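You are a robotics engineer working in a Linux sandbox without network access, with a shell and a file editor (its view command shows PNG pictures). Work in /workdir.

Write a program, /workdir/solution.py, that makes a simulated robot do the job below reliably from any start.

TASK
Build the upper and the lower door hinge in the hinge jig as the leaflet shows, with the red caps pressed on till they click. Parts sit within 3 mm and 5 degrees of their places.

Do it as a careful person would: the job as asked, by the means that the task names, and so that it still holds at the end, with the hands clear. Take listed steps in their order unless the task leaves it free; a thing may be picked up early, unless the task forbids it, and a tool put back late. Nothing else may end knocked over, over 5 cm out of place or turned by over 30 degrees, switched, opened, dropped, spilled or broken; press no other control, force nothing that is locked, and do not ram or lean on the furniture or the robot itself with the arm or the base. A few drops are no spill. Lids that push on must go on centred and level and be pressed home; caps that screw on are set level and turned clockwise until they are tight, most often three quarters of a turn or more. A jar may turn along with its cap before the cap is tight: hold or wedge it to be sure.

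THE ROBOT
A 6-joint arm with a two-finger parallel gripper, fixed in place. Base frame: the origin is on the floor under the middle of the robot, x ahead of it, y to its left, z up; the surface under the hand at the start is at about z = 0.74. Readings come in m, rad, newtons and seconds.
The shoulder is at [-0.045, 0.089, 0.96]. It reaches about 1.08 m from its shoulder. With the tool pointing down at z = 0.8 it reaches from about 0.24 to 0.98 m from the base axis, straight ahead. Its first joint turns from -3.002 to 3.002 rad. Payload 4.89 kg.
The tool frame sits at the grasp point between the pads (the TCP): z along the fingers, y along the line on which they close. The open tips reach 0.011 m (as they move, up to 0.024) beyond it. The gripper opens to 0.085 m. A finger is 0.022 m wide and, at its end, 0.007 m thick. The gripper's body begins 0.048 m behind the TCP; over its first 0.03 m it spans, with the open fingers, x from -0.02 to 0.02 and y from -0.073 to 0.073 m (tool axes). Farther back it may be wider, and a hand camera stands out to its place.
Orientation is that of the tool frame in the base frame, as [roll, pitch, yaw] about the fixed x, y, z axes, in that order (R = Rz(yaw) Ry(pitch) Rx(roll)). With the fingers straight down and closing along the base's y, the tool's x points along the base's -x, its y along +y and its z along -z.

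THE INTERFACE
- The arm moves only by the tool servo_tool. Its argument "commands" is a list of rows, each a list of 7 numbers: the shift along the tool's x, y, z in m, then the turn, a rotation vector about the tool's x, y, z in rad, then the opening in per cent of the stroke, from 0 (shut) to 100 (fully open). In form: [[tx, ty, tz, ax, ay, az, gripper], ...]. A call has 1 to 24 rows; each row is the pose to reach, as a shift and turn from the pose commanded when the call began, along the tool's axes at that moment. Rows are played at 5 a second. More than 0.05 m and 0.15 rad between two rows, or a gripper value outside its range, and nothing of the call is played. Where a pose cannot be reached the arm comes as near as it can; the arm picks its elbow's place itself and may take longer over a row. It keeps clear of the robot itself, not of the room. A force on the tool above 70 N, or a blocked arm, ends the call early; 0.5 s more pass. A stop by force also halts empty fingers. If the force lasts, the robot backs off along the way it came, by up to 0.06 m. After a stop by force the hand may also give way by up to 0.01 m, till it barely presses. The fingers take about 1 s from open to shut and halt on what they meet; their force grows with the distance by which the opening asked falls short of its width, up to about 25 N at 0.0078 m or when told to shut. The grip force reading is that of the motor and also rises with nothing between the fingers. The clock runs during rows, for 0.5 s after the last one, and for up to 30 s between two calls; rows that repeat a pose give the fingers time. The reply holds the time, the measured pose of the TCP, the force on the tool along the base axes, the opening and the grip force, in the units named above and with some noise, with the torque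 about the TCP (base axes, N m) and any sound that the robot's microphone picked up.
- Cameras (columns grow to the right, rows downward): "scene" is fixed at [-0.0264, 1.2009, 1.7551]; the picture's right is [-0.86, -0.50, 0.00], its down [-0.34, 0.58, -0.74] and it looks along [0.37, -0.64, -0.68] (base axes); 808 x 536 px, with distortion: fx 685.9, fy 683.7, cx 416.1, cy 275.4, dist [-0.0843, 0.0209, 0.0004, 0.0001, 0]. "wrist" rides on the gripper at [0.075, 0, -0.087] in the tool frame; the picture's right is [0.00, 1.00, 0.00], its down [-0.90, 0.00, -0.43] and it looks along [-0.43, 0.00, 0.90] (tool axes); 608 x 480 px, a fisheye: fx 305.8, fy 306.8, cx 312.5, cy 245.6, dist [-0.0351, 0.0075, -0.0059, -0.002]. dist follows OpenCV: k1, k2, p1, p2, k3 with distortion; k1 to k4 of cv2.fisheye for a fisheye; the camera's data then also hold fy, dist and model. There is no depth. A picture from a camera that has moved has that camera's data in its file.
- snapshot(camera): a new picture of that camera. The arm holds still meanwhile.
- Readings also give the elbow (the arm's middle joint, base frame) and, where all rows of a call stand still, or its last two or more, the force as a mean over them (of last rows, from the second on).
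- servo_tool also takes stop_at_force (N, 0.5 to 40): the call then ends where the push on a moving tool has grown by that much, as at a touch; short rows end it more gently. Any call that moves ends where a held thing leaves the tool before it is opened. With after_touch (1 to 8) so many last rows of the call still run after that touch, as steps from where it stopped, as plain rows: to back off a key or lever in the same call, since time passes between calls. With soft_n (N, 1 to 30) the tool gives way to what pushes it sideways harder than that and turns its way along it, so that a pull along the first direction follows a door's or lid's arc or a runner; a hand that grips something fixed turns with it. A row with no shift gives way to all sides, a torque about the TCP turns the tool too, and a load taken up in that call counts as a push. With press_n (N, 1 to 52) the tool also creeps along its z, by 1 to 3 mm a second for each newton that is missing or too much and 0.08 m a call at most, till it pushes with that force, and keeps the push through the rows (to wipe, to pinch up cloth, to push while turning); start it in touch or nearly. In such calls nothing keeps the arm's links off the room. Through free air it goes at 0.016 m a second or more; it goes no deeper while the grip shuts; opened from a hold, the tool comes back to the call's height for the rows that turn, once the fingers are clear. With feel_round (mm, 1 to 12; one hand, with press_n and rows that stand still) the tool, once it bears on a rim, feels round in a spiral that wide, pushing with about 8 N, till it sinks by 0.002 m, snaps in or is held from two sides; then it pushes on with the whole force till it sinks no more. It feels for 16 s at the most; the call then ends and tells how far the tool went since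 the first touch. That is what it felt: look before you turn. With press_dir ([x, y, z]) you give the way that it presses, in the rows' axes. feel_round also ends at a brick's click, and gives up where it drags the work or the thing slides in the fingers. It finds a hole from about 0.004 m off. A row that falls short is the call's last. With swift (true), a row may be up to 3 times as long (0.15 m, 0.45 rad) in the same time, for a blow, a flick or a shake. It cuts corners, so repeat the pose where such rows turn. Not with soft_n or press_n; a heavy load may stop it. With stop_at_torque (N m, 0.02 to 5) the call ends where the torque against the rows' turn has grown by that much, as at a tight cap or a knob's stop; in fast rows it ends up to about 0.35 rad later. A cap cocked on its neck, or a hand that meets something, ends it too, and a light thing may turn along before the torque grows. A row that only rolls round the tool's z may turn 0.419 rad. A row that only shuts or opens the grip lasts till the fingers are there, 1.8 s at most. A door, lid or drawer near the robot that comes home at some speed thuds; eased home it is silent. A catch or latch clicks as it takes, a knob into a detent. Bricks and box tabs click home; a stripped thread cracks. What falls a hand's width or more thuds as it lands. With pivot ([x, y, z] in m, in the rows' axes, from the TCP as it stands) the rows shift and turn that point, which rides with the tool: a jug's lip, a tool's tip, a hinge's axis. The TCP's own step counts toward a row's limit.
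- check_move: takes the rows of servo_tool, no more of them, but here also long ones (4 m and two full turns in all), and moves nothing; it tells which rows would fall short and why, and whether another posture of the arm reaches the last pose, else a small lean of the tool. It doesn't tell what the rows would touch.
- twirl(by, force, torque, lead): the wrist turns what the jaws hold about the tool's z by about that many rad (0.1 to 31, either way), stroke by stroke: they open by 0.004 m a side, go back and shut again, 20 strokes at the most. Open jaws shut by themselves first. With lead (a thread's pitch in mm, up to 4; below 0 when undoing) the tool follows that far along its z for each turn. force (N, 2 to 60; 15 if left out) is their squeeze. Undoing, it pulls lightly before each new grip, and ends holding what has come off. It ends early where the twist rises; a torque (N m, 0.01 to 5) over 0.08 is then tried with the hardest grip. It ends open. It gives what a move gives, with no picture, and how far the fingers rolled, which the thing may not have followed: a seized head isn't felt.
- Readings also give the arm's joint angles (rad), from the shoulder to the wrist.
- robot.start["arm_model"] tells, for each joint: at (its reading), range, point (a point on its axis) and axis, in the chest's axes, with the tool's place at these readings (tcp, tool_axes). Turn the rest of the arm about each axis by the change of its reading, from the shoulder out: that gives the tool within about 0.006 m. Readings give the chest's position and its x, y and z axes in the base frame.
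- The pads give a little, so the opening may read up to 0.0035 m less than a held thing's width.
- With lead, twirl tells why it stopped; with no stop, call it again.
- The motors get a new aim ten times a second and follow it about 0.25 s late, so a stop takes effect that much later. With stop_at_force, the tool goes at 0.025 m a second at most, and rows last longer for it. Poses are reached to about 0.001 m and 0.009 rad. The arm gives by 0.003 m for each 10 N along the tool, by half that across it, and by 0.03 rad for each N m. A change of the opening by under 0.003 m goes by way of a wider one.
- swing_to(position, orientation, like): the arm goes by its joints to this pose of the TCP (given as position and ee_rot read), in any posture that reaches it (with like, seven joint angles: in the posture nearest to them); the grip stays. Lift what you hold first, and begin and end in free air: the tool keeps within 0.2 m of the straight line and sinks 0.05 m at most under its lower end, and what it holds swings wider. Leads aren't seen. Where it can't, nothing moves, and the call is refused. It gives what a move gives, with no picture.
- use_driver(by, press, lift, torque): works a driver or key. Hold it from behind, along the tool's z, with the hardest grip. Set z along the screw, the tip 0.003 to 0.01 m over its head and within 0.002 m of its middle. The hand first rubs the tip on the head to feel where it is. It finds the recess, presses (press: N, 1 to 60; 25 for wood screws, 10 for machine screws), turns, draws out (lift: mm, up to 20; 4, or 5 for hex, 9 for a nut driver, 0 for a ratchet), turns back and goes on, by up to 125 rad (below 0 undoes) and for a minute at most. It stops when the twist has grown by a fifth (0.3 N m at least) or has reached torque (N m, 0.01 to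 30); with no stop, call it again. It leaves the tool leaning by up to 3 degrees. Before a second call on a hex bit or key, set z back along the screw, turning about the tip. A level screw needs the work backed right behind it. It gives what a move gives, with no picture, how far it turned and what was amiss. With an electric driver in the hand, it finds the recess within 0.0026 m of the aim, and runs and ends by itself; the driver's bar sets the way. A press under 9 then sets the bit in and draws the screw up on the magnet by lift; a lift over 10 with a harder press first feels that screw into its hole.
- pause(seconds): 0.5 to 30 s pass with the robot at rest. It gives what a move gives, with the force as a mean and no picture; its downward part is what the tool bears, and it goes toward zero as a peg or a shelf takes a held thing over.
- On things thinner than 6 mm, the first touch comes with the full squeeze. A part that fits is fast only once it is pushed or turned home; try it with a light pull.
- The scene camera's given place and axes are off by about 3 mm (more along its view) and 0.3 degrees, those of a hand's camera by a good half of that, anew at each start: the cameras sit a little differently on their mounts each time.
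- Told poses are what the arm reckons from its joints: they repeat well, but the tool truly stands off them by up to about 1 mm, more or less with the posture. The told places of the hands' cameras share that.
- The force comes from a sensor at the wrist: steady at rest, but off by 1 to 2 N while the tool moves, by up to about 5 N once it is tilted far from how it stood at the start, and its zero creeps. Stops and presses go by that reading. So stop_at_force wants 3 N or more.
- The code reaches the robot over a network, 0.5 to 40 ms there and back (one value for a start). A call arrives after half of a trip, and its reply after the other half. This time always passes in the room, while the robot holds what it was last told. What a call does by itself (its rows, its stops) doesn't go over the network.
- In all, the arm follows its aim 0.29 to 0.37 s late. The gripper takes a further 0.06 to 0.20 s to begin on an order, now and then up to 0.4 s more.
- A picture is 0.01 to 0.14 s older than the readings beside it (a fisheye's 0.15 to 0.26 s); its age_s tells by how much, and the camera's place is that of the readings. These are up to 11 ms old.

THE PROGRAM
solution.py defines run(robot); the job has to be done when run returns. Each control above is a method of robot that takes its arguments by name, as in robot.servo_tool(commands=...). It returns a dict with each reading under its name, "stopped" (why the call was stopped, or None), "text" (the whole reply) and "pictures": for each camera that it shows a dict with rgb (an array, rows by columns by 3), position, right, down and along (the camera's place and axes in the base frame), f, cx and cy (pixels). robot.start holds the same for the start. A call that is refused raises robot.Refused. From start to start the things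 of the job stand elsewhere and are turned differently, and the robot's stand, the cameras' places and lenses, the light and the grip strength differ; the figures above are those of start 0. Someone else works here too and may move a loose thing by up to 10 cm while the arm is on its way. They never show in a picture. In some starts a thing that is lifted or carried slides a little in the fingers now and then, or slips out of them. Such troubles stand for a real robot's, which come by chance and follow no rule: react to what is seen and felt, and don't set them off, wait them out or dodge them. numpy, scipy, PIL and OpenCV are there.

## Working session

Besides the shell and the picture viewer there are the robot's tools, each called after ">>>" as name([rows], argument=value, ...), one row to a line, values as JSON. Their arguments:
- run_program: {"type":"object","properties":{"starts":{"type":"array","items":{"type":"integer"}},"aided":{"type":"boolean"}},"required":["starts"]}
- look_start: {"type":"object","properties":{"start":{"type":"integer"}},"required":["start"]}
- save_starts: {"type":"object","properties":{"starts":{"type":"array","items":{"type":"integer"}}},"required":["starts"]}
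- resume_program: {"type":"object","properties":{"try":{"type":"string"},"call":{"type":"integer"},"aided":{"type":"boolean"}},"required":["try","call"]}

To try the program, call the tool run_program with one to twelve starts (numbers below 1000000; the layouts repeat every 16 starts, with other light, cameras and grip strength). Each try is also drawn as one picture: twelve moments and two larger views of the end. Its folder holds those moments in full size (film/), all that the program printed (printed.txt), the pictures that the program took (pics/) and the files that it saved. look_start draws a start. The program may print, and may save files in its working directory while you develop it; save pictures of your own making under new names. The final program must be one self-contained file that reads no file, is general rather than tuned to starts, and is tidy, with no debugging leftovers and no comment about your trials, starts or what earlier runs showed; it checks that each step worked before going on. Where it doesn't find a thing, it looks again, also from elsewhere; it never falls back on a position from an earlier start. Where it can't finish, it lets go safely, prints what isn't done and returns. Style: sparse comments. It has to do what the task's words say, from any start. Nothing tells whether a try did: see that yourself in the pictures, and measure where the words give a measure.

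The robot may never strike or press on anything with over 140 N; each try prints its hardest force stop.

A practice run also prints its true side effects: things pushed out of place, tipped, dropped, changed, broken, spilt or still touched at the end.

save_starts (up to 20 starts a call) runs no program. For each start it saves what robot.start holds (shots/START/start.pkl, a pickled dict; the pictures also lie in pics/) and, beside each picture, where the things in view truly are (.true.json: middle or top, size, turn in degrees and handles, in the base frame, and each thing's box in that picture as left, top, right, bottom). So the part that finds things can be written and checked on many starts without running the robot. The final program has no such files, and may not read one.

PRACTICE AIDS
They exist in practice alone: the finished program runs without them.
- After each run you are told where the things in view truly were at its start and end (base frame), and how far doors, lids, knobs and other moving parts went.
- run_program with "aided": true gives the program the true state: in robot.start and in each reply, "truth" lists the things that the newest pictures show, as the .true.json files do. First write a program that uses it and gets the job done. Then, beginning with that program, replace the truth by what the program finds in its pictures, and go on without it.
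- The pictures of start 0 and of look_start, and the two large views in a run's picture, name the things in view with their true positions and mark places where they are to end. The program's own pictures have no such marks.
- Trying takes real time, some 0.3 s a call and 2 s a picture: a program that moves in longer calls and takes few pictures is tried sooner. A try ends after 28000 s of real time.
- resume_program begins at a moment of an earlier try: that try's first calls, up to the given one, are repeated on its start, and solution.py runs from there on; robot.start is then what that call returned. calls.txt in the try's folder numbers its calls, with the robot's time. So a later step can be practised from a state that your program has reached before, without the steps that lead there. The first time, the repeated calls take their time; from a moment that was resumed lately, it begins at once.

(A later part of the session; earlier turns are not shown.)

View /workdir/tmp/a.png

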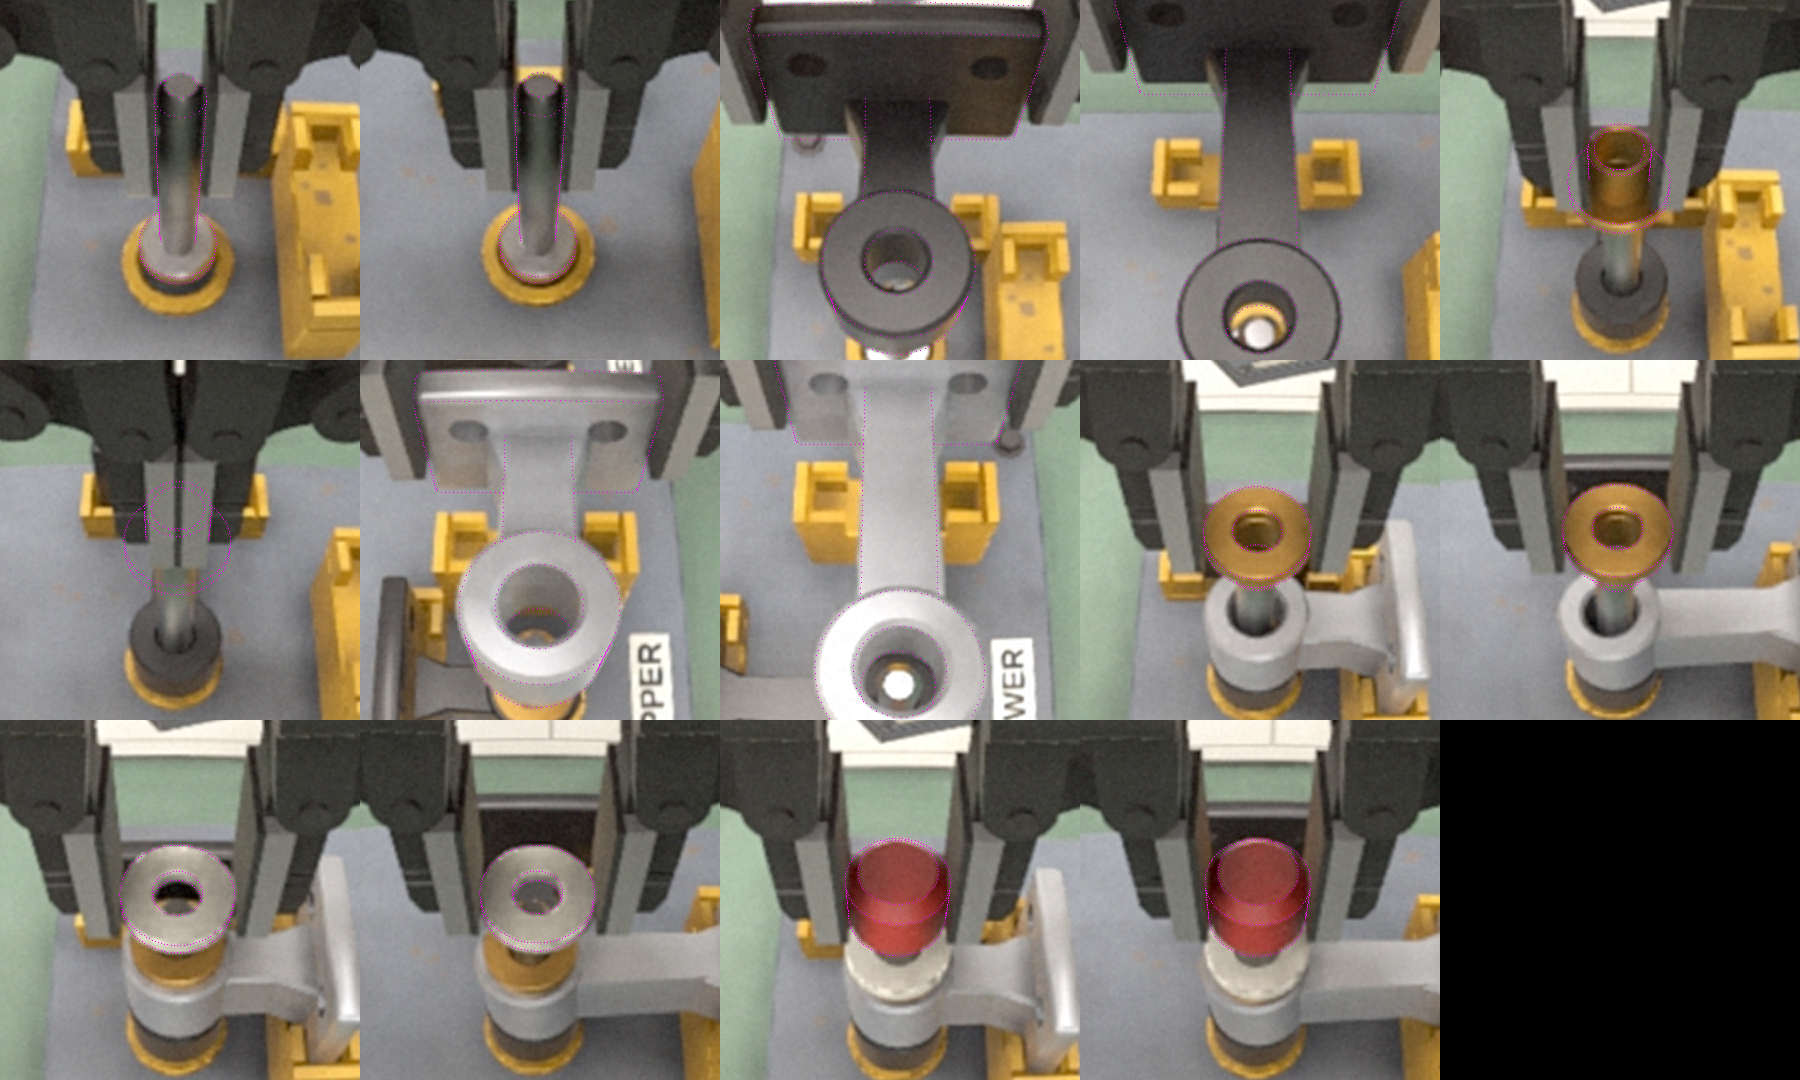

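```bash
cd /workdir/dev; wc -l src/*.py; cat src/a_shapes.py src/b_hand.py
```

```text
  218 src/a_shapes.py
  146 src/b_hand.py
  126 src/c_view.py
  102 src/d_fixtures.py
  132 src/e_fit.py
  195 src/f_parts.py
  256 src/g_plan.py
  388 src/h_job.py
 1563 total
"""Builds the two door hinges in the hinge jig, in the order of the leaflet."""
import functools
import itertools

import cv2
import numpy as np
from scipy.spatial.transform import Rotation

MM = 0.001
X, Y, Z = np.eye(3)
BENCH = 0.74
CORNERS = np.array(list(itertools.product((0, 1), repeat=3)), float)


class Pose:
    def __init__(self, p=(0, 0, 0), R=None):
        self.p = np.array(p, float)
        self.R = np.eye(3) if R is None else np.array(R, float)

    def __matmul__(self, other):
        return Pose(self.p + self.R @ other.p, self.R @ other.R)

    def __call__(self, points):
        return np.asarray(points, float) @ self.R.T + self.p

    def inv(self):
        return Pose(-self.R.T @ self.p, self.R.T)

    def moved(self, shift):
        return Pose(self.p + shift, self.R)

    def raised(self, height):
        return self.moved(Z * height)

    def turned(self, rotvec, about):
        R = turn(rotvec)
        return Pose(about + R @ (self.p - about), R @ self.R)

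    @property
    def yaw(self):
        return np.arctan2(self.R[1, 0], self.R[0, 0])


def turn(rotvec):
    return Rotation.from_rotvec(rotvec).as_matrix()


def rotvec(R):
    return Rotation.from_matrix(R).as_rotvec()


def flat(x, y, z, yaw):
    return Pose((x, y, z), turn(Z * yaw))


def wrap(angle):
    return (angle + np.pi) % (2 * np.pi) - np.pi


def norm(v):
    return np.linalg.norm(v, axis=-1)


def ramp(value, low, high):
    return np.clip((value - low) / (high - low), 0, 1)


# ---------------------------------------------------------------- shapes (sizes in mm)

class Box:
    def __init__(self, x0, x1, y0, y1, z0, z1):
        self.lo = np.array([min(x0, x1), min(y0, y1), z0]) * MM
        self.hi = np.array([max(x0, x1), max(y0, y1), z1]) * MM
        self.hull = self.lo + CORNERS * (self.hi - self.lo)

    def distance(self, P):
        d = np.maximum(self.lo - P, P - self.hi)
        return norm(np.maximum(d, 0)) + np.minimum(d.max(-1), 0)

    def hides(self, P, D, slack):
        a, b = (self.lo + slack - P) / D, (self.hi - slack - P) / D
        thick = (self.hi - self.lo).min() > 2 * slack
        return thick & (np.maximum(np.minimum(a, b).max(1), 0) < np.minimum(np.maximum(a, b).min(1), 1))

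    def edges(self, step):
        for i in range(3):
            j, k = (i + 1) % 3, (i + 2) % 3
            n = int((self.hi[i] - self.lo[i]) / step)
            for a, b in itertools.product((0, 1), repeat=2):
                t = np.zeros((n, 3))
                t[:, i], t[:, j], t[:, k] = np.arange(1, n + 1) / (n + 1), a, b
                sides = np.eye(3)[[j, k]] * [[2 * a - 1], [2 * b - 1]]
                yield self.lo + t * (self.hi - self.lo), np.tile(sides[0], (n, 1)), np.tile(sides[1], (n, 1))

    def outline(self, eye, step):
        return ()


class Tube:
    def __init__(self, bore, radius, z0, z1, x=0, y=0):
        self.bore, self.radius, self.z0, self.z1 = bore * MM, radius * MM, z0 * MM, z1 * MM
        self.centre = np.array([x, y, 0]) * MM
        rim = self.centre + self.spokes(24) * self.radius
        self.hull = np.vstack([rim + Z * self.z0, rim + Z * self.z1])

    @staticmethod
    def spokes(n):
        a = np.arange(n) * 2 * np.pi / n
        return np.stack([np.cos(a), np.sin(a), 0 * a], 1)

    def distance(self, P):
        r = norm(P[..., :2] - self.centre[:2])
        across = np.maximum(r - self.radius, self.bore - r) if self.bore else r - self.radius
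        along = np.maximum(self.z0 - P[..., 2], P[..., 2] - self.z1)
        return np.hypot(np.maximum(across, 0), np.maximum(along, 0)) + np.minimum(np.maximum(across, along), 0)

    def hides(self, P, D, slack):
        t0, t1 = (self.z0 + slack - P[:, 2]) / D[:, 2], (self.z1 - slack - P[:, 2]) / D[:, 2]
        q = P[:, :2] - self.centre[:2]
        a, b, c = (D[:, :2] ** 2).sum(1), (q * D[:, :2]).sum(1), (q * q).sum(1)
        root = np.sqrt(np.maximum(b * b - a * (c - (self.radius - slack) ** 2), 0))
        lo = np.maximum(np.maximum(np.minimum(t0, t1), (-b - root) / a), 0)
        hi = np.minimum(np.minimum(np.maximum(t0, t1), (-b + root) / a), 1)
        widest = np.maximum((a * lo + 2 * b) * lo, (a * hi + 2 * b) * hi) + c
        return (lo < hi) & ((self.bore == 0) | (widest > (self.bore + slack) ** 2))

    def edges(self, step):
        for r, side in ((self.bore, -1), (self.radius, 1)):
            n = int(2 * np.pi * r / step)
            if n:
                out = self.spokes(n)
                for z, up in ((self.z0, -1), (self.z1, 1)):
                    yield self.centre + out * r + Z * z, out * side, np.tile(Z * up, (n, 1))

    def outline(self, eye, step):
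        q = (eye - self.centre)[:2]
        n = int((self.z1 - self.z0) / step)
        if norm(q) > 1.5 * self.radius and self.z1 - self.z0 > 4.5 * MM:
            z = self.z0 + np.arange(1, n + 1) / (n + 1) * (self.z1 - self.z0)
            for side in (-1, 1):
                a = np.arctan2(q[1], q[0]) + side * np.arccos(self.radius / norm(q))
                out = np.array([np.cos(a), np.sin(a), 0])
                yield self.centre + out * self.radius + np.outer(z, Z), np.tile(out, (n, 1))


class Shape:
    def __init__(self, *solids, step=1.0):
        self.solids, self.step = solids, step * MM
        self.hull = np.vstack([s.hull for s in solids])
        self.low, self.high = self.hull.min(0), self.hull.max(0)
        self.middle = (self.low + self.high) / 2
        self.radius = norm(self.hull - self.middle).max()
        P, A, B = map(np.vstack, zip(*(e for s in solids for e in s.edges(self.step))))
        sharp = np.all([self.distance(P + 1e-4 * (i * A + j * B)) > 0 for i, j in ((1, 1), (1, -1), (-1, 1))], 0)
        self.points, self.sides = P[sharp], (A[sharp], B[sharp])

    def distance(self, P):
        return np.min([s.distance(P) for s in self.solids], 0)

    def hides(self, P, eye, slack=0.25 * MM):
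        D = eye - P
        D = np.where(abs(D) < 1e-9, 1e-9, D)
        return np.any([s.hides(P, D, slack) for s in self.solids], 0)

    def contour(self, eye):
        """The edge points that the eye sees, their tangents, and whether they lie on an outline."""
        A, B = self.sides
        sight = eye - self.points
        P, T = [self.points], [np.cross(A, B)]
        rim = [((A * sight).sum(1) > 0) != ((B * sight).sum(1) > 0)]
        for solid in self.solids:
            for points, out in solid.outline(eye, self.step):
                points = points[self.distance(points + 1e-4 * out) > 0]
                P.append(points)
                T.append(np.tile(Z, (len(points), 1)))
                rim.append(np.ones(len(points), bool))
        P, T, rim = np.vstack(P), np.vstack(T), np.concatenate(rim)
        seen = ~self.hides(P, eye)
        return P[seen], T[seen], rim[seen]


def hinge_half(bore, eye, arm, length, half_width, height):
    return Shape(Tube(bore, 14, 0, eye), Box(-6.7, 6.7, 10, length - 3, 0, arm),
                 Box(-half_width, half_width, length - 3.7, length + 3.7, 0, height))


def holder(half, floor, top, opening):
    yield -half, half, -9.5, 9.5, 0, floor
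    for s in (-1, 1):
        yield s * half, s * (half - 3.2), -9.5, 9.5, floor, top
        yield s * opening, s * (half - 5.1), -9.5, -6.5, floor, top
        yield s * opening, s * (half - 5.1), 6.5, 9.5, floor, top


def jig_solids():
    yield Box(-110.4, 175.4, -53, 88.3, -14, 0)
    for x, length in STATIONS:
        yield Tube(11.5, 16.2, 0, 4, x)
        yield Box(x - 23, x + 23, -47, -33, -0.05, 0.3)
        for u0, u1, v0, v1, z0, z1 in holder(34, 4.5, 17, 19):
            yield Box(x + u0, x + u1, length + v0, length + v1, z0, z1)
        for u0, u1, v0, v1, z0, z1 in holder(30, 29.2, 41.3, 15):
            yield Box(x + length + v0, x + length + v1, u0, u1, z0, z1)


STATIONS = ((-67.5, 40), (67.5, 60))
JIG = Shape(*jig_solids(), step=2.5)
JIG_THICKNESS = 14 * MM
SHAPES = {
    'pin': Shape(Tube(0, 11, 0, 4.5), Tube(0, 5, 4.5, 70.5), Tube(0, 3, 70.5, 74)),
    'bush': Shape(Tube(5.5, 12, 0, 4), Tube(5.5, 7, 4, 16), step=0.7),
    'washer': Shape(Tube(5.7, 13, 0, 4), step=0.7),
    'cap': Shape(Tube(5.5, 11, 0, 12), Tube(0, 11, 12, 13.2), Tube(0, 8.2, 13.2, 16), step=0.7),
    'short bracket': hinge_half(6.3, 20, 18, 40, 27.8, 39.7),
    'long bracket': hinge_half(6.3, 20, 18, 60, 27.8, 39.7),
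    'short leaf': hinge_half(7.7, 26, 24, 40, 23.8, 35.7),
    'long leaf': hinge_half(7.7, 26, 24, 60, 23.8, 35.7),
}


# ---------------------------------------------------------------- the hand and the arm

STROKE = 85 * MM
LEAN_OF_CAMERA = np.arcsin(0.431)
MOUNT = Pose((0.075, 0, -0.087), turn(-Y * LEAN_OF_CAMERA) @ turn(Z * np.pi / 2))
BASE_AXIS = np.array([0.06, 0.0, 0.96])
UPPER_ARM, FOREARM, SIDESTEP, WRIST, HAND = 0.425, 0.392, 0.134, 0.1, 0.242


def tip_reach(gap):
    return 10.9 * MM + np.sqrt(0.0575 ** 2 - (gap / 2 - 5.65 * MM) ** 2) - 0.044


def pads(gap):
    tip, half = tip_reach(gap) / MM, gap / 2 / MM
    return Shape(*(Box(-11, 11, s * half, s * (half + 6.7), tip - 37.5, tip) for s in (-1, 1)))


def hand_links(gap):
    """The gripper as bars in the tool's y-z plane: two ends, half thickness, half width (mm)."""
    tip, half = tip_reach(gap) / MM, gap / 2 / MM
    knuckle = np.array([half + 7.55, tip - 44.5])
    swing = np.arctan2(37, 44) - np.arcsin((knuckle[0] - 13.2) / 57.5)
    crank = np.array([30.6, -83.6]) + 31.7 * np.array([np.cos(swing - 0.12), np.sin(swing - 0.12)])
    heel = knuckle + (18, -6.5)
    bars = [((half + 3.35, tip - 37.5), (half + 3.35, tip), 3.35, 11),
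            ((half + 9, tip - 37.5), (half + 9, tip - 9), 4, 8),
            (knuckle + (0, 6), heel + (4, 2), 8, 8),
            ((13.2, -77.6), knuckle + 6 * (knuckle - (13.2, -77.6)) / 57.5, 6.5, 19.5),
            (crank - (0, 6), heel + 6 * (heel - crank) / norm(heel - crank), 6.5, 14),
            ((30.6, -83.6), crank, 9, 14),
            ((28, -140), (28, -74), 13, 31)]
    links = [(np.array(a) * (s, 1), np.array(b) * (s, 1), t, w) for s in (-1, 1) for a, b, t, w in bars]
    return links + [(np.array([0, -140.0]), np.array([0, -65.0]), 16, 37.5)]


def bar_points(link, spacing):
    a, b, thick, wide = link
    along = (b - a) / norm(b - a)
    counts = [int(length / spacing) + 2 for length in (2 * wide, norm(b - a), 2 * thick)]
    t = np.stack(np.meshgrid(*(np.linspace(0, 1, n) for n in counts)), -1).reshape(-1, 3)
    t = t[((t == 0) | (t == 1)).any(1)]
    yz = a + t[:, 1:2] * (b - a) + (2 * t[:, 2:] - 1) * thick * np.array([along[1], -along[0]])
    return np.column_stack([(2 * t[:, 0] - 1) * wide, yz]) * MM


def looking_down(yaw, lean=0.0):
    return turn(Z * yaw) @ np.diag([-1.0, 1, -1]) @ turn(Y * lean)


def posture(pose):
    """A tool pose as base turn, reach, height and three wrist angles. The joints can follow a straight line of these."""
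    wrist = pose.p - HAND * pose.R[:, 2] - BASE_AXIS
    base = np.arctan2(wrist[1], wrist[0]) - np.arcsin(min(1, SIDESTEP / norm(wrist[:2])))
    back = turn(-Z * base)
    angles = Rotation.from_matrix(back @ pose.R @ looking_down(0)).as_euler('YXZ')
    return np.array([base, (back @ (pose.p - BASE_AXIS))[0], pose.p[2], *angles])


def pose_at(q):
    R = Rotation.from_euler('YXZ', q[3:]).as_matrix() @ looking_down(0)
    around = turn(Z * q[0])
    return Pose(BASE_AXIS + around @ (q[1], SIDESTEP + HAND * R[1, 2], q[2] - BASE_AXIS[2]), around @ R)


def skeleton(pose):
    """The elbow, the two ends of the forearm's cross link and the wrist point; None where the arm does not reach."""
    base, _, _, pitch, swing, roll = posture(pose)
    around = turn(Z * base)
    wrist = around.T @ (pose.p - HAND * pose.R[:, 2] - BASE_AXIS)
    joint = wrist - WRIST * np.array([np.cos(pitch), 0, -np.sin(pitch)])
    bend = np.arccos(np.clip((joint[0] ** 2 + joint[2] ** 2 - UPPER_ARM ** 2 - FOREARM ** 2) / (2 * UPPER_ARM * FOREARM), -1, 1))
    lift = np.arctan2(joint[0], joint[2]) - np.arctan2(FOREARM * np.sin(bend), UPPER_ARM + FOREARM * np.cos(bend))
    if not (0.25 < bend < 2.8 and abs(base) < 2.9 and abs(roll) < 2.98 and abs(swing) < 1.15 and joint[0] > 0.12
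            and -0.6 < lift + bend - pitch < 3.4 and norm((pose.p - BASE_AXIS)[:2]) > 0.24):
        return None
    elbow = UPPER_ARM * np.array([np.sin(lift), 0, np.cos(lift)])
    return np.array([elbow, joint * (1, 0, 1), joint, wrist]) @ around.T + BASE_AXIS


def spaced(start, end, step, angle, curved):
    """Poses from start to end, at most a step and an angle apart; curved ones swing round the base."""
    if curved:
        a, b = posture(start), posture(end)
        at = lambda t: pose_at(a + t * (b - a))
    else:
        twist = rotvec(end.R @ start.R.T)
        at = lambda t: Pose(start.p + t * (end.p - start.p), turn(t * twist) @ start.R)
    probes = [at(t) for t in np.linspace(0, 1, 7)]
    need = max(max(norm(b.p - a.p) / step, norm(rotvec(b.R @ a.R.T)) / angle) for a, b in zip(probes, probes[1:]))
    return [at(t) for t in np.linspace(0, 1, int(6 * need) + 2)[1:]]


class Arm:
    """Moves the tool. The servo's rows start from the commanded pose, so that one is tracked as the aim."""

    def __init__(self, robot):
        self.robot, self.clicked = robot, False
        self.read(robot.start)
        self.aim, self.opening = self.pose, min(self.gap, STROKE)

    def read(self, reply):
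        self.pose = Pose(reply['position'], Rotation.from_euler('xyz', reply['ee_rot']).as_matrix())
        self.gap, self.stopped, self.text = reply['finger_gap'], reply['stopped'], reply['text']
        self.force = np.array(reply.get('mean force', reply['force']), float)
        self.clicked |= any(line.startswith('heard') and ('snap' in line or 'click' in line) for line in self.text.splitlines())

    def follow(self, poses, opening=None, rest=1, **options):
        """Plays the poses; tells whether nothing stopped the arm."""
        self.opening = self.opening if opening is None else float(np.clip(opening, 0, STROKE))
        poses = list(poses) + [poses[-1]] * rest
        while poses:
            count = len(poses) if len(poses) <= 21 else min(21, len(poses) - rest - 2)
            batch, poses = poses[:count], poses[count:]
            steps = [self.aim.inv() @ pose for pose in batch]
            rows = [[*map(float, s.p), *map(float, rotvec(s.R)), 100 * self.opening / STROKE] for s in steps]
            self.read(self.robot.servo_tool(commands=rows, **options))
            start, self.aim = self.aim, batch[-1]
            if self.stopped or 'press_n' in options:
                way = self.aim.p - start.p
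                self.aim = Pose(start.p + way * (way @ (self.pose.p - start.p)) / (way @ way + 1e-12), self.aim.R)
            error = np.r_[self.pose.p - self.aim.p, rotvec(self.pose.R @ self.aim.R.T)]
            if 'press_n' in options or norm(error[:3]) > 3 * MM + 0.5 * MM * norm(self.force) or norm(error[3:]) > 0.03:
                self.aim = self.pose
            elif not (poses or options or self.stopped) and norm(self.force) < 3:
                self.aim = nudged(self.aim, error / 2)
            if self.stopped:
                return False
        return True

    def move(self, target, opening=None, step=0.04, **options):
        return self.follow(spaced(self.aim, target, step, 0.13, False), opening, **options)

    def shift(self, by, opening=None, **options):
        return self.move(self.aim.moved(by), opening, **options)

    def grip(self, opening):
        return self.follow([self.aim], opening, rest=2)

    def settle(self, target, point, tolerance):
        """Takes up what is left between where a point of the tool is and where it should be."""
        if norm(self.pose(point) - target(point)) > tolerance:
            self.aim = self.pose
            self.move(target)
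```

```bash
cd /workdir/dev; cat src/c_view.py src/d_fixtures.py src/e_fit.py
```

```text
# ---------------------------------------------------------------- pictures

def sample(image, uv, fill=0):
    shape = uv.shape[:-1]
    uv = uv.reshape(-1, 2).astype(np.float32)
    rows = len(uv) // 1000 + 1
    padded = np.zeros((rows * 1000, 2), np.float32)
    padded[:len(uv)] = uv
    values = cv2.remap(image, padded.reshape(rows, 1000, 2), None, cv2.INTER_LINEAR, borderValue=fill)
    return values.reshape(rows * 1000, -1)[:len(uv)].reshape(shape + image.shape[2:])


def blur(image, sigma):
    return cv2.GaussianBlur(image, (0, 0), sigma)


def grow(mask, size):
    return cv2.dilate(mask.astype(np.uint8), cv2.getStructuringElement(cv2.MORPH_ELLIPSE, (2 * size + 1,) * 2)) > 0


def bench_tint(logs):
    """The log red/green and blue/green of the commonest green, and the share of the picture that has it."""
    u, v = logs[..., 0] - logs[..., 1], logs[..., 2] - logs[..., 1]
    green = (u + v < -0.18) & (u < 0) & (v < 0.05) & (logs[..., 1] > 3.8)
    counts, us, vs = np.histogram2d(u[green], v[green], 60, [[-0.6, 0.1]] * 2)
    i, j = np.unravel_index(blur(counts, 1.5).argmax(), counts.shape)
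    near = green & (abs(u - us[i]) < 0.05) & (abs(v - vs[j]) < 0.05)
    return (np.array([np.median(u[near]), np.median(v[near])]) if near.any() else np.full(2, -0.16)), near.mean()


class View:
    """A picture with its camera. For the wrist camera, tool and gap tell how the hand stood."""

    def __init__(self, picture, tool=None, gap=STROKE, mount=MOUNT, tint=None):
        self.rgb = np.asarray(picture['rgb'])[..., :3]
        self.size = np.array(self.rgb.shape[1::-1])
        self.focal = np.array([picture['f'], picture.get('fy', picture['f'])], float)
        self.centre = np.array([picture['cx'], picture['cy']], float)
        self.dist = np.array(picture.get('dist', np.zeros(5)), float)
        self.fisheye = picture.get('model') == 'fisheye'
        self.tool, self.gap = tool, gap
        if tool is None:
            left, _, right = np.linalg.svd(np.array([picture[k] for k in ('right', 'down', 'along')], float).T)
            self.pose = Pose(picture['position'], left @ right)
        else:
            self.pose = tool @ mount
        self.open = self.unmasked()
        self.read_colours(tint)

    def unmasked(self):
        shut = np.zeros(self.rgb.shape[:2], np.uint8)
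        if self.fisheye:
            v, u = np.indices(shut.shape)
            shut[np.hypot(u - self.centre[0], v - self.centre[1]) > 0.99 * self.focal[0]] = 1
        self.pad_area = np.zeros_like(shut)
        if self.tool is not None:
            for link in hand_links(self.gap):
                uv = self.project(self.tool(bar_points(link, 20)))
                cv2.fillConvexPoly(self.pad_area if link[3] == 11 else shut, cv2.convexHull(np.int32(uv.round())), 1)
        self.beside_links = ~grow(shut, 3)
        return self.beside_links & ~grow(self.pad_area, 4)

    def read_colours(self, tint):
        """Colours are taken relative to the bench top, which cancels colour cast and exposure."""
        rgb = blur(self.rgb.astype(np.float32), 0.7)
        logs = np.log(rgb + 4)
        self.tint, share = bench_tint(blur(logs, 1.5)[::2, ::2])
        if tint is not None and (share < 0.1 or norm(self.tint - tint) > 0.05):
            self.tint = tint
        self.red = logs[..., 0] - logs[..., 1] - np.float32(self.tint[0])
        self.blue = logs[..., 2] - logs[..., 1] - np.float32(self.tint[1])
        self.green = ramp(np.hypot(self.red, self.blue), 0.14, 0.06) * (logs[..., 1] > 3.5)
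        weight = np.float32((self.green > 0.9) & self.open)
        level = np.median(logs[..., 1][weight > 0]) if weight.any() else np.log(130)
        small = [cv2.resize(a, None, fx=0.25, fy=0.25, interpolation=cv2.INTER_AREA)
                 for a in (weight * logs[..., 1], weight)]
        local = (blur(small[0], 8) + 0.02 * level) / (blur(small[1], 8) + 0.02)
        self.light = logs[..., 1] - cv2.resize(np.float32(local), tuple(map(int, self.size)))
        lin = (rgb / np.float32(np.exp(level))) ** 1.5 * 66
        self.features = np.dstack([lin.mean(2), 2 * (lin[..., 0] - lin[..., 1]), 2 * (lin[..., 2] - lin[..., 1])])
        self.slopes = [cv2.Sobel(self.features, -1, i, 1 - i, scale=1 / 8) for i in (1, 0)]
        steps = norm(self.features[1:] - self.features[:-1])[weight[1:] > 0]
        self.grain = max(float(np.median(steps)) * 0.8, 1.0) if len(steps) > 100 else 2.0

    def edge_field(self, sigma):
        """The doubled angle of the edges' normals as a vector, of length 1 at a clear edge."""
        across, along = self.slopes
        parts = np.dstack([(across ** 2 - along ** 2).sum(2), 2 * (across * along).sum(2), (across ** 2 + along ** 2).sum(2)])
        parts = blur(parts, sigma)
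        return parts[..., :2] / (parts[..., 2:] + np.float32(2.2 * self.grain) ** 2)

    def project(self, P, pose=None):
        pose = pose or self.pose
        q, k = (P - pose.p) @ pose.R, self.dist
        if self.fisheye:
            r = np.hypot(q[..., 0], q[..., 1]) + 1e-12
            t = np.minimum(np.arctan2(r, q[..., 2]), 1.45)
            s = t * t
            xy = q[..., :2] * (t * (1 + s * (k[0] + s * (k[1] + s * (k[2] + s * k[3])))) / r)[..., None]
        else:
            xy = np.clip(q[..., :2] / np.maximum(q[..., 2:], 1e-3), -1.5, 1.5)
            s = (xy * xy).sum(-1, keepdims=True)
            xy = xy * (1 + s * (k[0] + s * (k[1] + s * k[4])) + 2 * (xy * k[3:1:-1]).sum(-1, keepdims=True)) + s * k[3:1:-1]
        return xy * self.focal + self.centre

    def on_plane(self, uv, height):
        K = np.array([[self.focal[0], 0, self.centre[0]], [0, self.focal[1], self.centre[1]], [0, 0, 1]])
        undo = cv2.fisheye.undistortPoints if self.fisheye else cv2.undistortPoints
        xy = undo(np.array(uv, float).reshape(-1, 1, 2), K, self.dist).reshape(-1, 2)
        rays = np.column_stack([xy, np.ones(len(xy))]) @ self.pose.R.T
        return self.pose.p + rays * ((height - self.pose.p[2]) / np.minimum(rays[:, 2:], -1e-3))

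    def within(self, uv, mask=None):
        return sample(np.float32(self.open if mask is None else mask), uv) > 0.99

    def silhouette(self, shape, pose, origin=(0, 0), size=None, zoom=1):
        mask = np.zeros((self.size if size is None else size)[::-1], np.uint8)
        for solid in shape.solids:
            points = solid.hull
            if isinstance(solid, Box) and shape.radius > 0.06:
                points = np.vstack([e[0] for e in solid.edges(0.02)] + [points])
            uv = (self.project(pose(points)) - origin) * zoom * 16
            cv2.fillConvexPoly(mask, cv2.convexHull(np.int32(uv.round())), 1, shift=4)
        return mask


# ---------------------------------------------------------------- the jig, the peg board and the leaflet

BOARD_TOP, WASHER_SEAT = 10 * MM, 19 * MM
BOARD = Shape(Box(-110, 110, -100, 100, 0, 10), step=4)
PEGS = Shape(*(Tube(0, 4, 10, 20, x, -65) for x in (-78, -26, 26, 78)), *(Tube(0, 7, 10, 26, x, 0) for x in (-78, -26)))
LEAFLET_SLOPE = Pose((0, 0, 0), turn(-X * 0.49))
LEAFLET_SHEET = Shape(Box(-210, 210, 0, 4, 0, 300), step=10)
LEAFLET_BULK = Shape(Box(-215, 215, -4, 30, -10, 305), step=100)
LEAFLET_FOOT = Shape(Box(-210, 210, 0, 195, 0, 4), step=10)


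def lattice(xs, ys, zs):
    return np.stack(np.meshgrid(xs, ys, zs), -1).reshape(-1, 3) * MM


def frame_points(x, y, z, n=8):
    t = np.linspace(0.08, 0.92, n)
    return np.vstack([lattice(x[0] + t * (x[1] - x[0]), y, [z]), lattice(x, y[0] + t * (y[1] - y[0]), [z])])


def colour_map(view, name):
    red, blue, light = view.red, view.blue, view.light
    if name == 'green':
        return view.green
    if name == 'yellow':
        return ramp(blue, -0.4, -0.65) * ramp(red, 0.15, 0.25)
    if name == 'slate':
        return ramp(blue - red, -0.02, 0.04) * ramp(blue, 0.12, 0.18) * ramp(red, -0.05, 0.05) * ramp(light, 0.45, 0.3)
    if name == 'wood':
        return ramp(red, 0.17, 0.25) * ramp(red, 0.7, 0.55) * ramp(blue, 0.02, -0.05) * ramp(blue, -0.6, -0.45)
    return ramp(light, 0.15, 0.3) * ramp(red, 0.04, 0.1) * ramp(abs(red - blue), 0.25, 0.15)


def best_place(views, marks, anchors, yaws, height, anchor=(0, 0, 0)):
    """The flat pose at which the marks (points, colour, weight) agree best with the pictures."""
    maps = [[np.float32((blur(np.float32(colour_map(v, name)), 1.0) * 2 - 1) * v.open) for _, name, _ in marks]
            for v in views]

    def score(places):
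        c, s = np.cos(places[:, 2:]), np.sin(places[:, 2:])
        total = np.zeros(len(places))
        for k, (points, _, weight) in enumerate(marks):
            q = points - anchor
            P = np.stack([places[:, :1] + c * q[:, 0] - s * q[:, 1], places[:, 1:2] + s * q[:, 0] + c * q[:, 1],
                          height + points[:, 2] + 0 * c], -1)
            total += weight * np.mean([sample(m[k], v.project(P)).mean(1) for v, m in zip(views, maps)], 0)
        return total / sum(abs(m[2]) for m in marks)

    places = np.array([(*a[:2], yaw) for a in anchors for yaw in yaws])
    if not len(places):
        return None, -1
    scores = np.concatenate([score(part) for part in np.array_split(places, len(places) // 2000 + 1)])
    found = []
    for place in places[np.argsort(-scores)[:4]]:
        for size in (1, 0.6, 0.3, 0.15, 0.08):
            near = place + np.array(list(itertools.product(range(-2, 3), repeat=3))) * (0.008, 0.008, 0.04) * size
            scores = score(near)
            place = near[scores >= scores.max() - 1e-3].mean(0)
        found.append((scores.max(), place))
    quality, (x, y, yaw) = max(found, key=lambda f: f[0])
    return flat(x, y, height, yaw) @ Pose(-np.array(anchor) * (1, 1, 0)), quality


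def spots_of(views, name, height, cell):
    spots = [np.zeros((0, 3))]
    for view in views:
        uv = np.argwhere((colour_map(view, name) > 0.8) & view.open)[::3, ::-1]
        if len(uv):
            spots.append(view.on_plane(uv, height))
    spots = np.vstack(spots)
    spots = spots[norm(spots[:, :2]) < 1.25]
    cells, counts = np.unique((spots / cell).round(), axis=0, return_counts=True)
    return cells[np.argsort(-counts)[:250]] * cell


def find_jig(views):
    holders = np.vstack([p for x, length in STATIONS for p in (
        lattice(x + np.linspace(-27, 27, 5), [length], [8]), lattice([x + length], np.linspace(-24, 24, 5), [20, 34]))])
    rings = np.vstack([Tube.spokes(6) * 0.014 + (x * MM, 0, 0.004) for x, _ in STATIONS])
    marks = [(holders, 'yellow', 1), (rings, 'yellow', 0.5), (frame_points((-100, 165), (-50, 80), 0), 'slate', 1),
             (frame_points((-128, 192), (-70, 105), -14), 'slate', -0.5)]
    top = BENCH + JIG_THICKNESS
    return best_place(views, marks, spots_of(views, 'yellow', top + 0.03, 0.014), np.arange(-np.pi, np.pi, 0.12),
                      top, (0.1275, 0, 0))


def find_board(views, jig):
    marks = [(frame_points((-103, 103), (-93, 93), 10), 'wood', 1), (lattice([-50, 0, 50], [-40, 50], [10]), 'wood', 0.5),
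             (frame_points((-120, 120), (-110, 110), 5), 'wood', -1)]
    bench = jig.p[2] - JIG_THICKNESS
    return best_place(views, marks, spots_of(views, 'wood', bench, 0.025), jig.yaw + np.arange(-0.7, 0.71, 0.1), bench)


def find_leaflet(views, jig):
    border = frame_points((-204, 204), (6, 294), 0, 12)[:, [0, 2, 1]]
    beside = lattice([-220, 220], [0], np.linspace(40, 280, 7))
    marks = [(LEAFLET_SLOPE(border), 'white', 1), (LEAFLET_SLOPE(beside), 'white', -0.5),
             (lattice(np.linspace(-200, 200, 14), [-8], [0]), 'white', -0.7)]
    anchors = jig(lattice(np.arange(-260, 330, 20), np.arange(90, 420, 12), [0]))
    return best_place(views, marks, anchors, jig.yaw + np.arange(-0.36, 0.37, 0.06), jig.p[2] - JIG_THICKNESS)


# ---------------------------------------------------------------- fitting shapes to the edges in pictures

ORIGIN = Pose()


def nudged(pose, x, about=(0, 0, 0)):
    return pose.turned(x[3:6], pose(about)).moved(x[:3])


class Sight:
    """A shape looked for in a view. placing(x) is its pose in the camera's frame; blockers may hide it."""

    def __init__(self, view, shape, placing, blockers=(), mask=None):
        self.view, self.shape, self.placing, self.mask = view, shape, placing, mask
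        self.blockers = [(other, pose.inv() @ view.pose) for other, pose in blockers]

    def contour(self, x):
        """Visible edge points, their pixels and normals, the length in pixels that each stands for, and the outline."""
        pose = self.placing(x)
        P, T, rim = self.shape.contour(pose.inv().p)
        uv = self.view.project(pose(P), ORIGIN)
        along = self.view.project(pose(P + self.shape.step * T), ORIGIN) - uv
        seen = self.view.within(uv, self.mask) & (norm(along) > 0.1)
        for other, camera in self.blockers:
            seen[seen] = ~other.hides(camera(pose(P[seen])), camera.p, MM)
        length = norm(along[seen])
        return P[seen], uv[seen], along[seen][:, ::-1] * (1, -1) / length[:, None], length, rim[seen]

    def nearest_edges(self, uv, normals, reach):
        """How far along each normal the most likely edge lies, and how strong it is."""
        offsets = np.arange(-reach - 1, reach + 1.01, 0.5)
        line = uv[:, None] + offsets[:, None] * normals[:, None]
        beside = (normals[:, ::-1] * (1, -1))[:, None]
        profile = sum(sample(self.view.features, line + k * beside) for k in (-1, 0, 1)) / 3
        slope = norm(profile[:, 2:] - profile[:, :-2])
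        before, here, after, offsets = slope[:, :-2], slope[:, 1:-1], slope[:, 2:], offsets[2:-2]
        merit = ((here >= after) & (here > before)) * np.sqrt(here) * np.exp(-0.5 * (offsets / (0.6 * reach)) ** 2)
        best = np.arange(len(uv)), merit.argmax(1)
        bend = np.minimum(before[best] - 2 * here[best] + after[best], -1e-6)
        found = merit[best] > 0
        return (offsets[best[1]] + 0.25 * (before[best] - after[best]) / bend) * found, here[best] * found

    def support(self, x):
        """The share of the contour that lies on edges, and the length in pixels that was judged."""
        _, uv, normals, length, rim = self.contour(x)
        if len(uv) < 8:
            return 0.0, 0.0
        offset, strength = self.nearest_edges(uv, normals, 2.5)
        good = ramp(abs(offset), 1.7, 0.7) * ramp(strength / self.view.grain, 1.3, 3)
        return np.average(good, weights=length * (0.5 + rim)), length.sum()


def adjust(sights, spread, reaches, x=None):
    """The parameters, each expected within its spread, that lay the contours on the edges."""
    spread = np.array(spread, float)
    x = np.zeros(len(spread)) if x is None else np.array(x, float)
    for reach in reaches:
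        blocks = []
        for sight in sights:
            P, uv, normals, length, _ = sight.contour(x)
            if len(P) < 8:
                continue
            offset, strength = sight.nearest_edges(uv, normals, reach)
            moved = sight.view.project(np.array([sight.placing(x + d)(P) for d in np.eye(len(x)) * 1e-5]), ORIGIN)
            slopes = ((moved - uv) * normals).sum(-1).T / 1e-5 * spread
            blocks.append((slopes, offset, np.minimum(length / 6, 1) * ramp(strength / sight.view.grain, 1.3, 6)))
        if not blocks:
            break
        slopes, offset, weight = map(np.concatenate, zip(*blocks))
        change = np.zeros(len(x))
        for _ in range(6):
            w = weight / (0.5 ** 2 + (slopes @ change - offset) ** 2 * (2 / reach) ** 2)
            change = np.linalg.solve(slopes.T @ (slopes * w[:, None]) + np.eye(len(x)), slopes.T @ (w * offset) - x / spread)
        x = x + change * spread
    return x


def refine(views, shape, pose, spread, reaches, blockers=()):
    """A pose fitted to the views, and the share of its contour that they support."""
    cameras = [view.pose.inv() for view in views]
    sights = [Sight(view, shape, lambda x, camera=camera: camera @ nudged(pose, x), blockers)
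              for view, camera in zip(views, cameras)]
    x = adjust(sights, spread, reaches)
    shares, lengths = np.array([sight.support(x) for sight in sights]).T
    return nudged(pose, x), shares @ lengths / (lengths.sum() + 10)


class Patch:
    """A piece of a picture in which contours are slid about to find where they fit best."""

    def __init__(self, view, centre, radius, zoom, figure, known):
        self.view, self.zoom, self.size = view, zoom, np.full(2, int(2 * radius * zoom) + 1)
        self.origin = np.asarray(centre, float) - radius
        warp = np.float32([[1 / zoom, 0, self.origin[0]], [0, 1 / zoom, self.origin[1]]])
        self.field = cv2.warpAffine(np.dstack([view.edge_field(0.75 / zoom), 2 * figure - 1]) * known[..., None], warp,
                                    tuple(map(int, self.size)), flags=cv2.INTER_LINEAR | cv2.WARP_INVERSE_MAP)

    def slide(self, shape, pose, limit, filled=0.4):
        """The best score of the shape within limit pixels of its pose, and the shift in pixels that gives it."""
        P, T, rim = shape.contour(pose.inv()(self.view.pose.p))
        uv = self.view.project(pose(P))
        along = self.view.project(pose(P + shape.step * T)) - uv
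        q = ((uv - self.origin) * self.zoom).round().astype(int)
        corner, size = q.min(0) - 3, np.ptp(q, axis=0) + 7
        low = np.maximum(corner - int(limit * self.zoom) - 1, 0)
        high = np.minimum(corner + size + int(limit * self.zoom) + 1, self.size)
        if (high - low < size).any():
            return -1.0, np.zeros(2)
        template = np.zeros((size[1], size[0], 3), np.float32)
        weight, angle = norm(along) * (0.5 + rim), 2 * np.arctan2(-along[:, 0], along[:, 1])
        votes = np.column_stack([np.cos(angle), np.sin(angle), 0 * angle]) * (weight / weight.sum())[:, None]
        np.add.at(template, tuple((q - corner).T[::-1]), votes * (1 - filled))
        inside = self.view.silhouette(shape, pose, self.origin + corner / self.zoom, size, self.zoom) > 0
        ring = grow(inside, 3) & ~inside
        template[..., 2] = filled * (0.6 * inside / max(inside.sum(), 1) - 0.4 * ring / max(ring.sum(), 1))
        scores = cv2.matchTemplate(self.field[low[1]:high[1], low[0]:high[0]], template, cv2.TM_CCORR)
        _, best, _, where = cv2.minMaxLoc(scores)
        return best, (low + where - corner) / self.zoom


def calibrate(views, jig):
    """The jig's pose and the wrist camera's mount, from views of the jig and of the finger pads."""
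    mount = lambda x: MOUNT @ nudged(ORIGIN, x[6:])
    sights = []
    for view in views:
        sights.append(Sight(view, JIG, lambda x, v=view: (v.tool @ mount(x)).inv() @ nudged(jig, x)))
        sights.append(Sight(view, pads(view.gap), lambda x: mount(x).inv(), mask=view.beside_links))
    spread = [0.01, 0.01, 0.002, 0.003, 0.003, 0.05] + [0.002] * 3 + [0.004] * 3
    x = adjust(sights, spread, (9, 7, 5, 4, 3, 2.5, 2, 2))
    return nudged(jig, x), mount(x), np.mean([sight.support(x)[0] for sight in sights[::2]])
```

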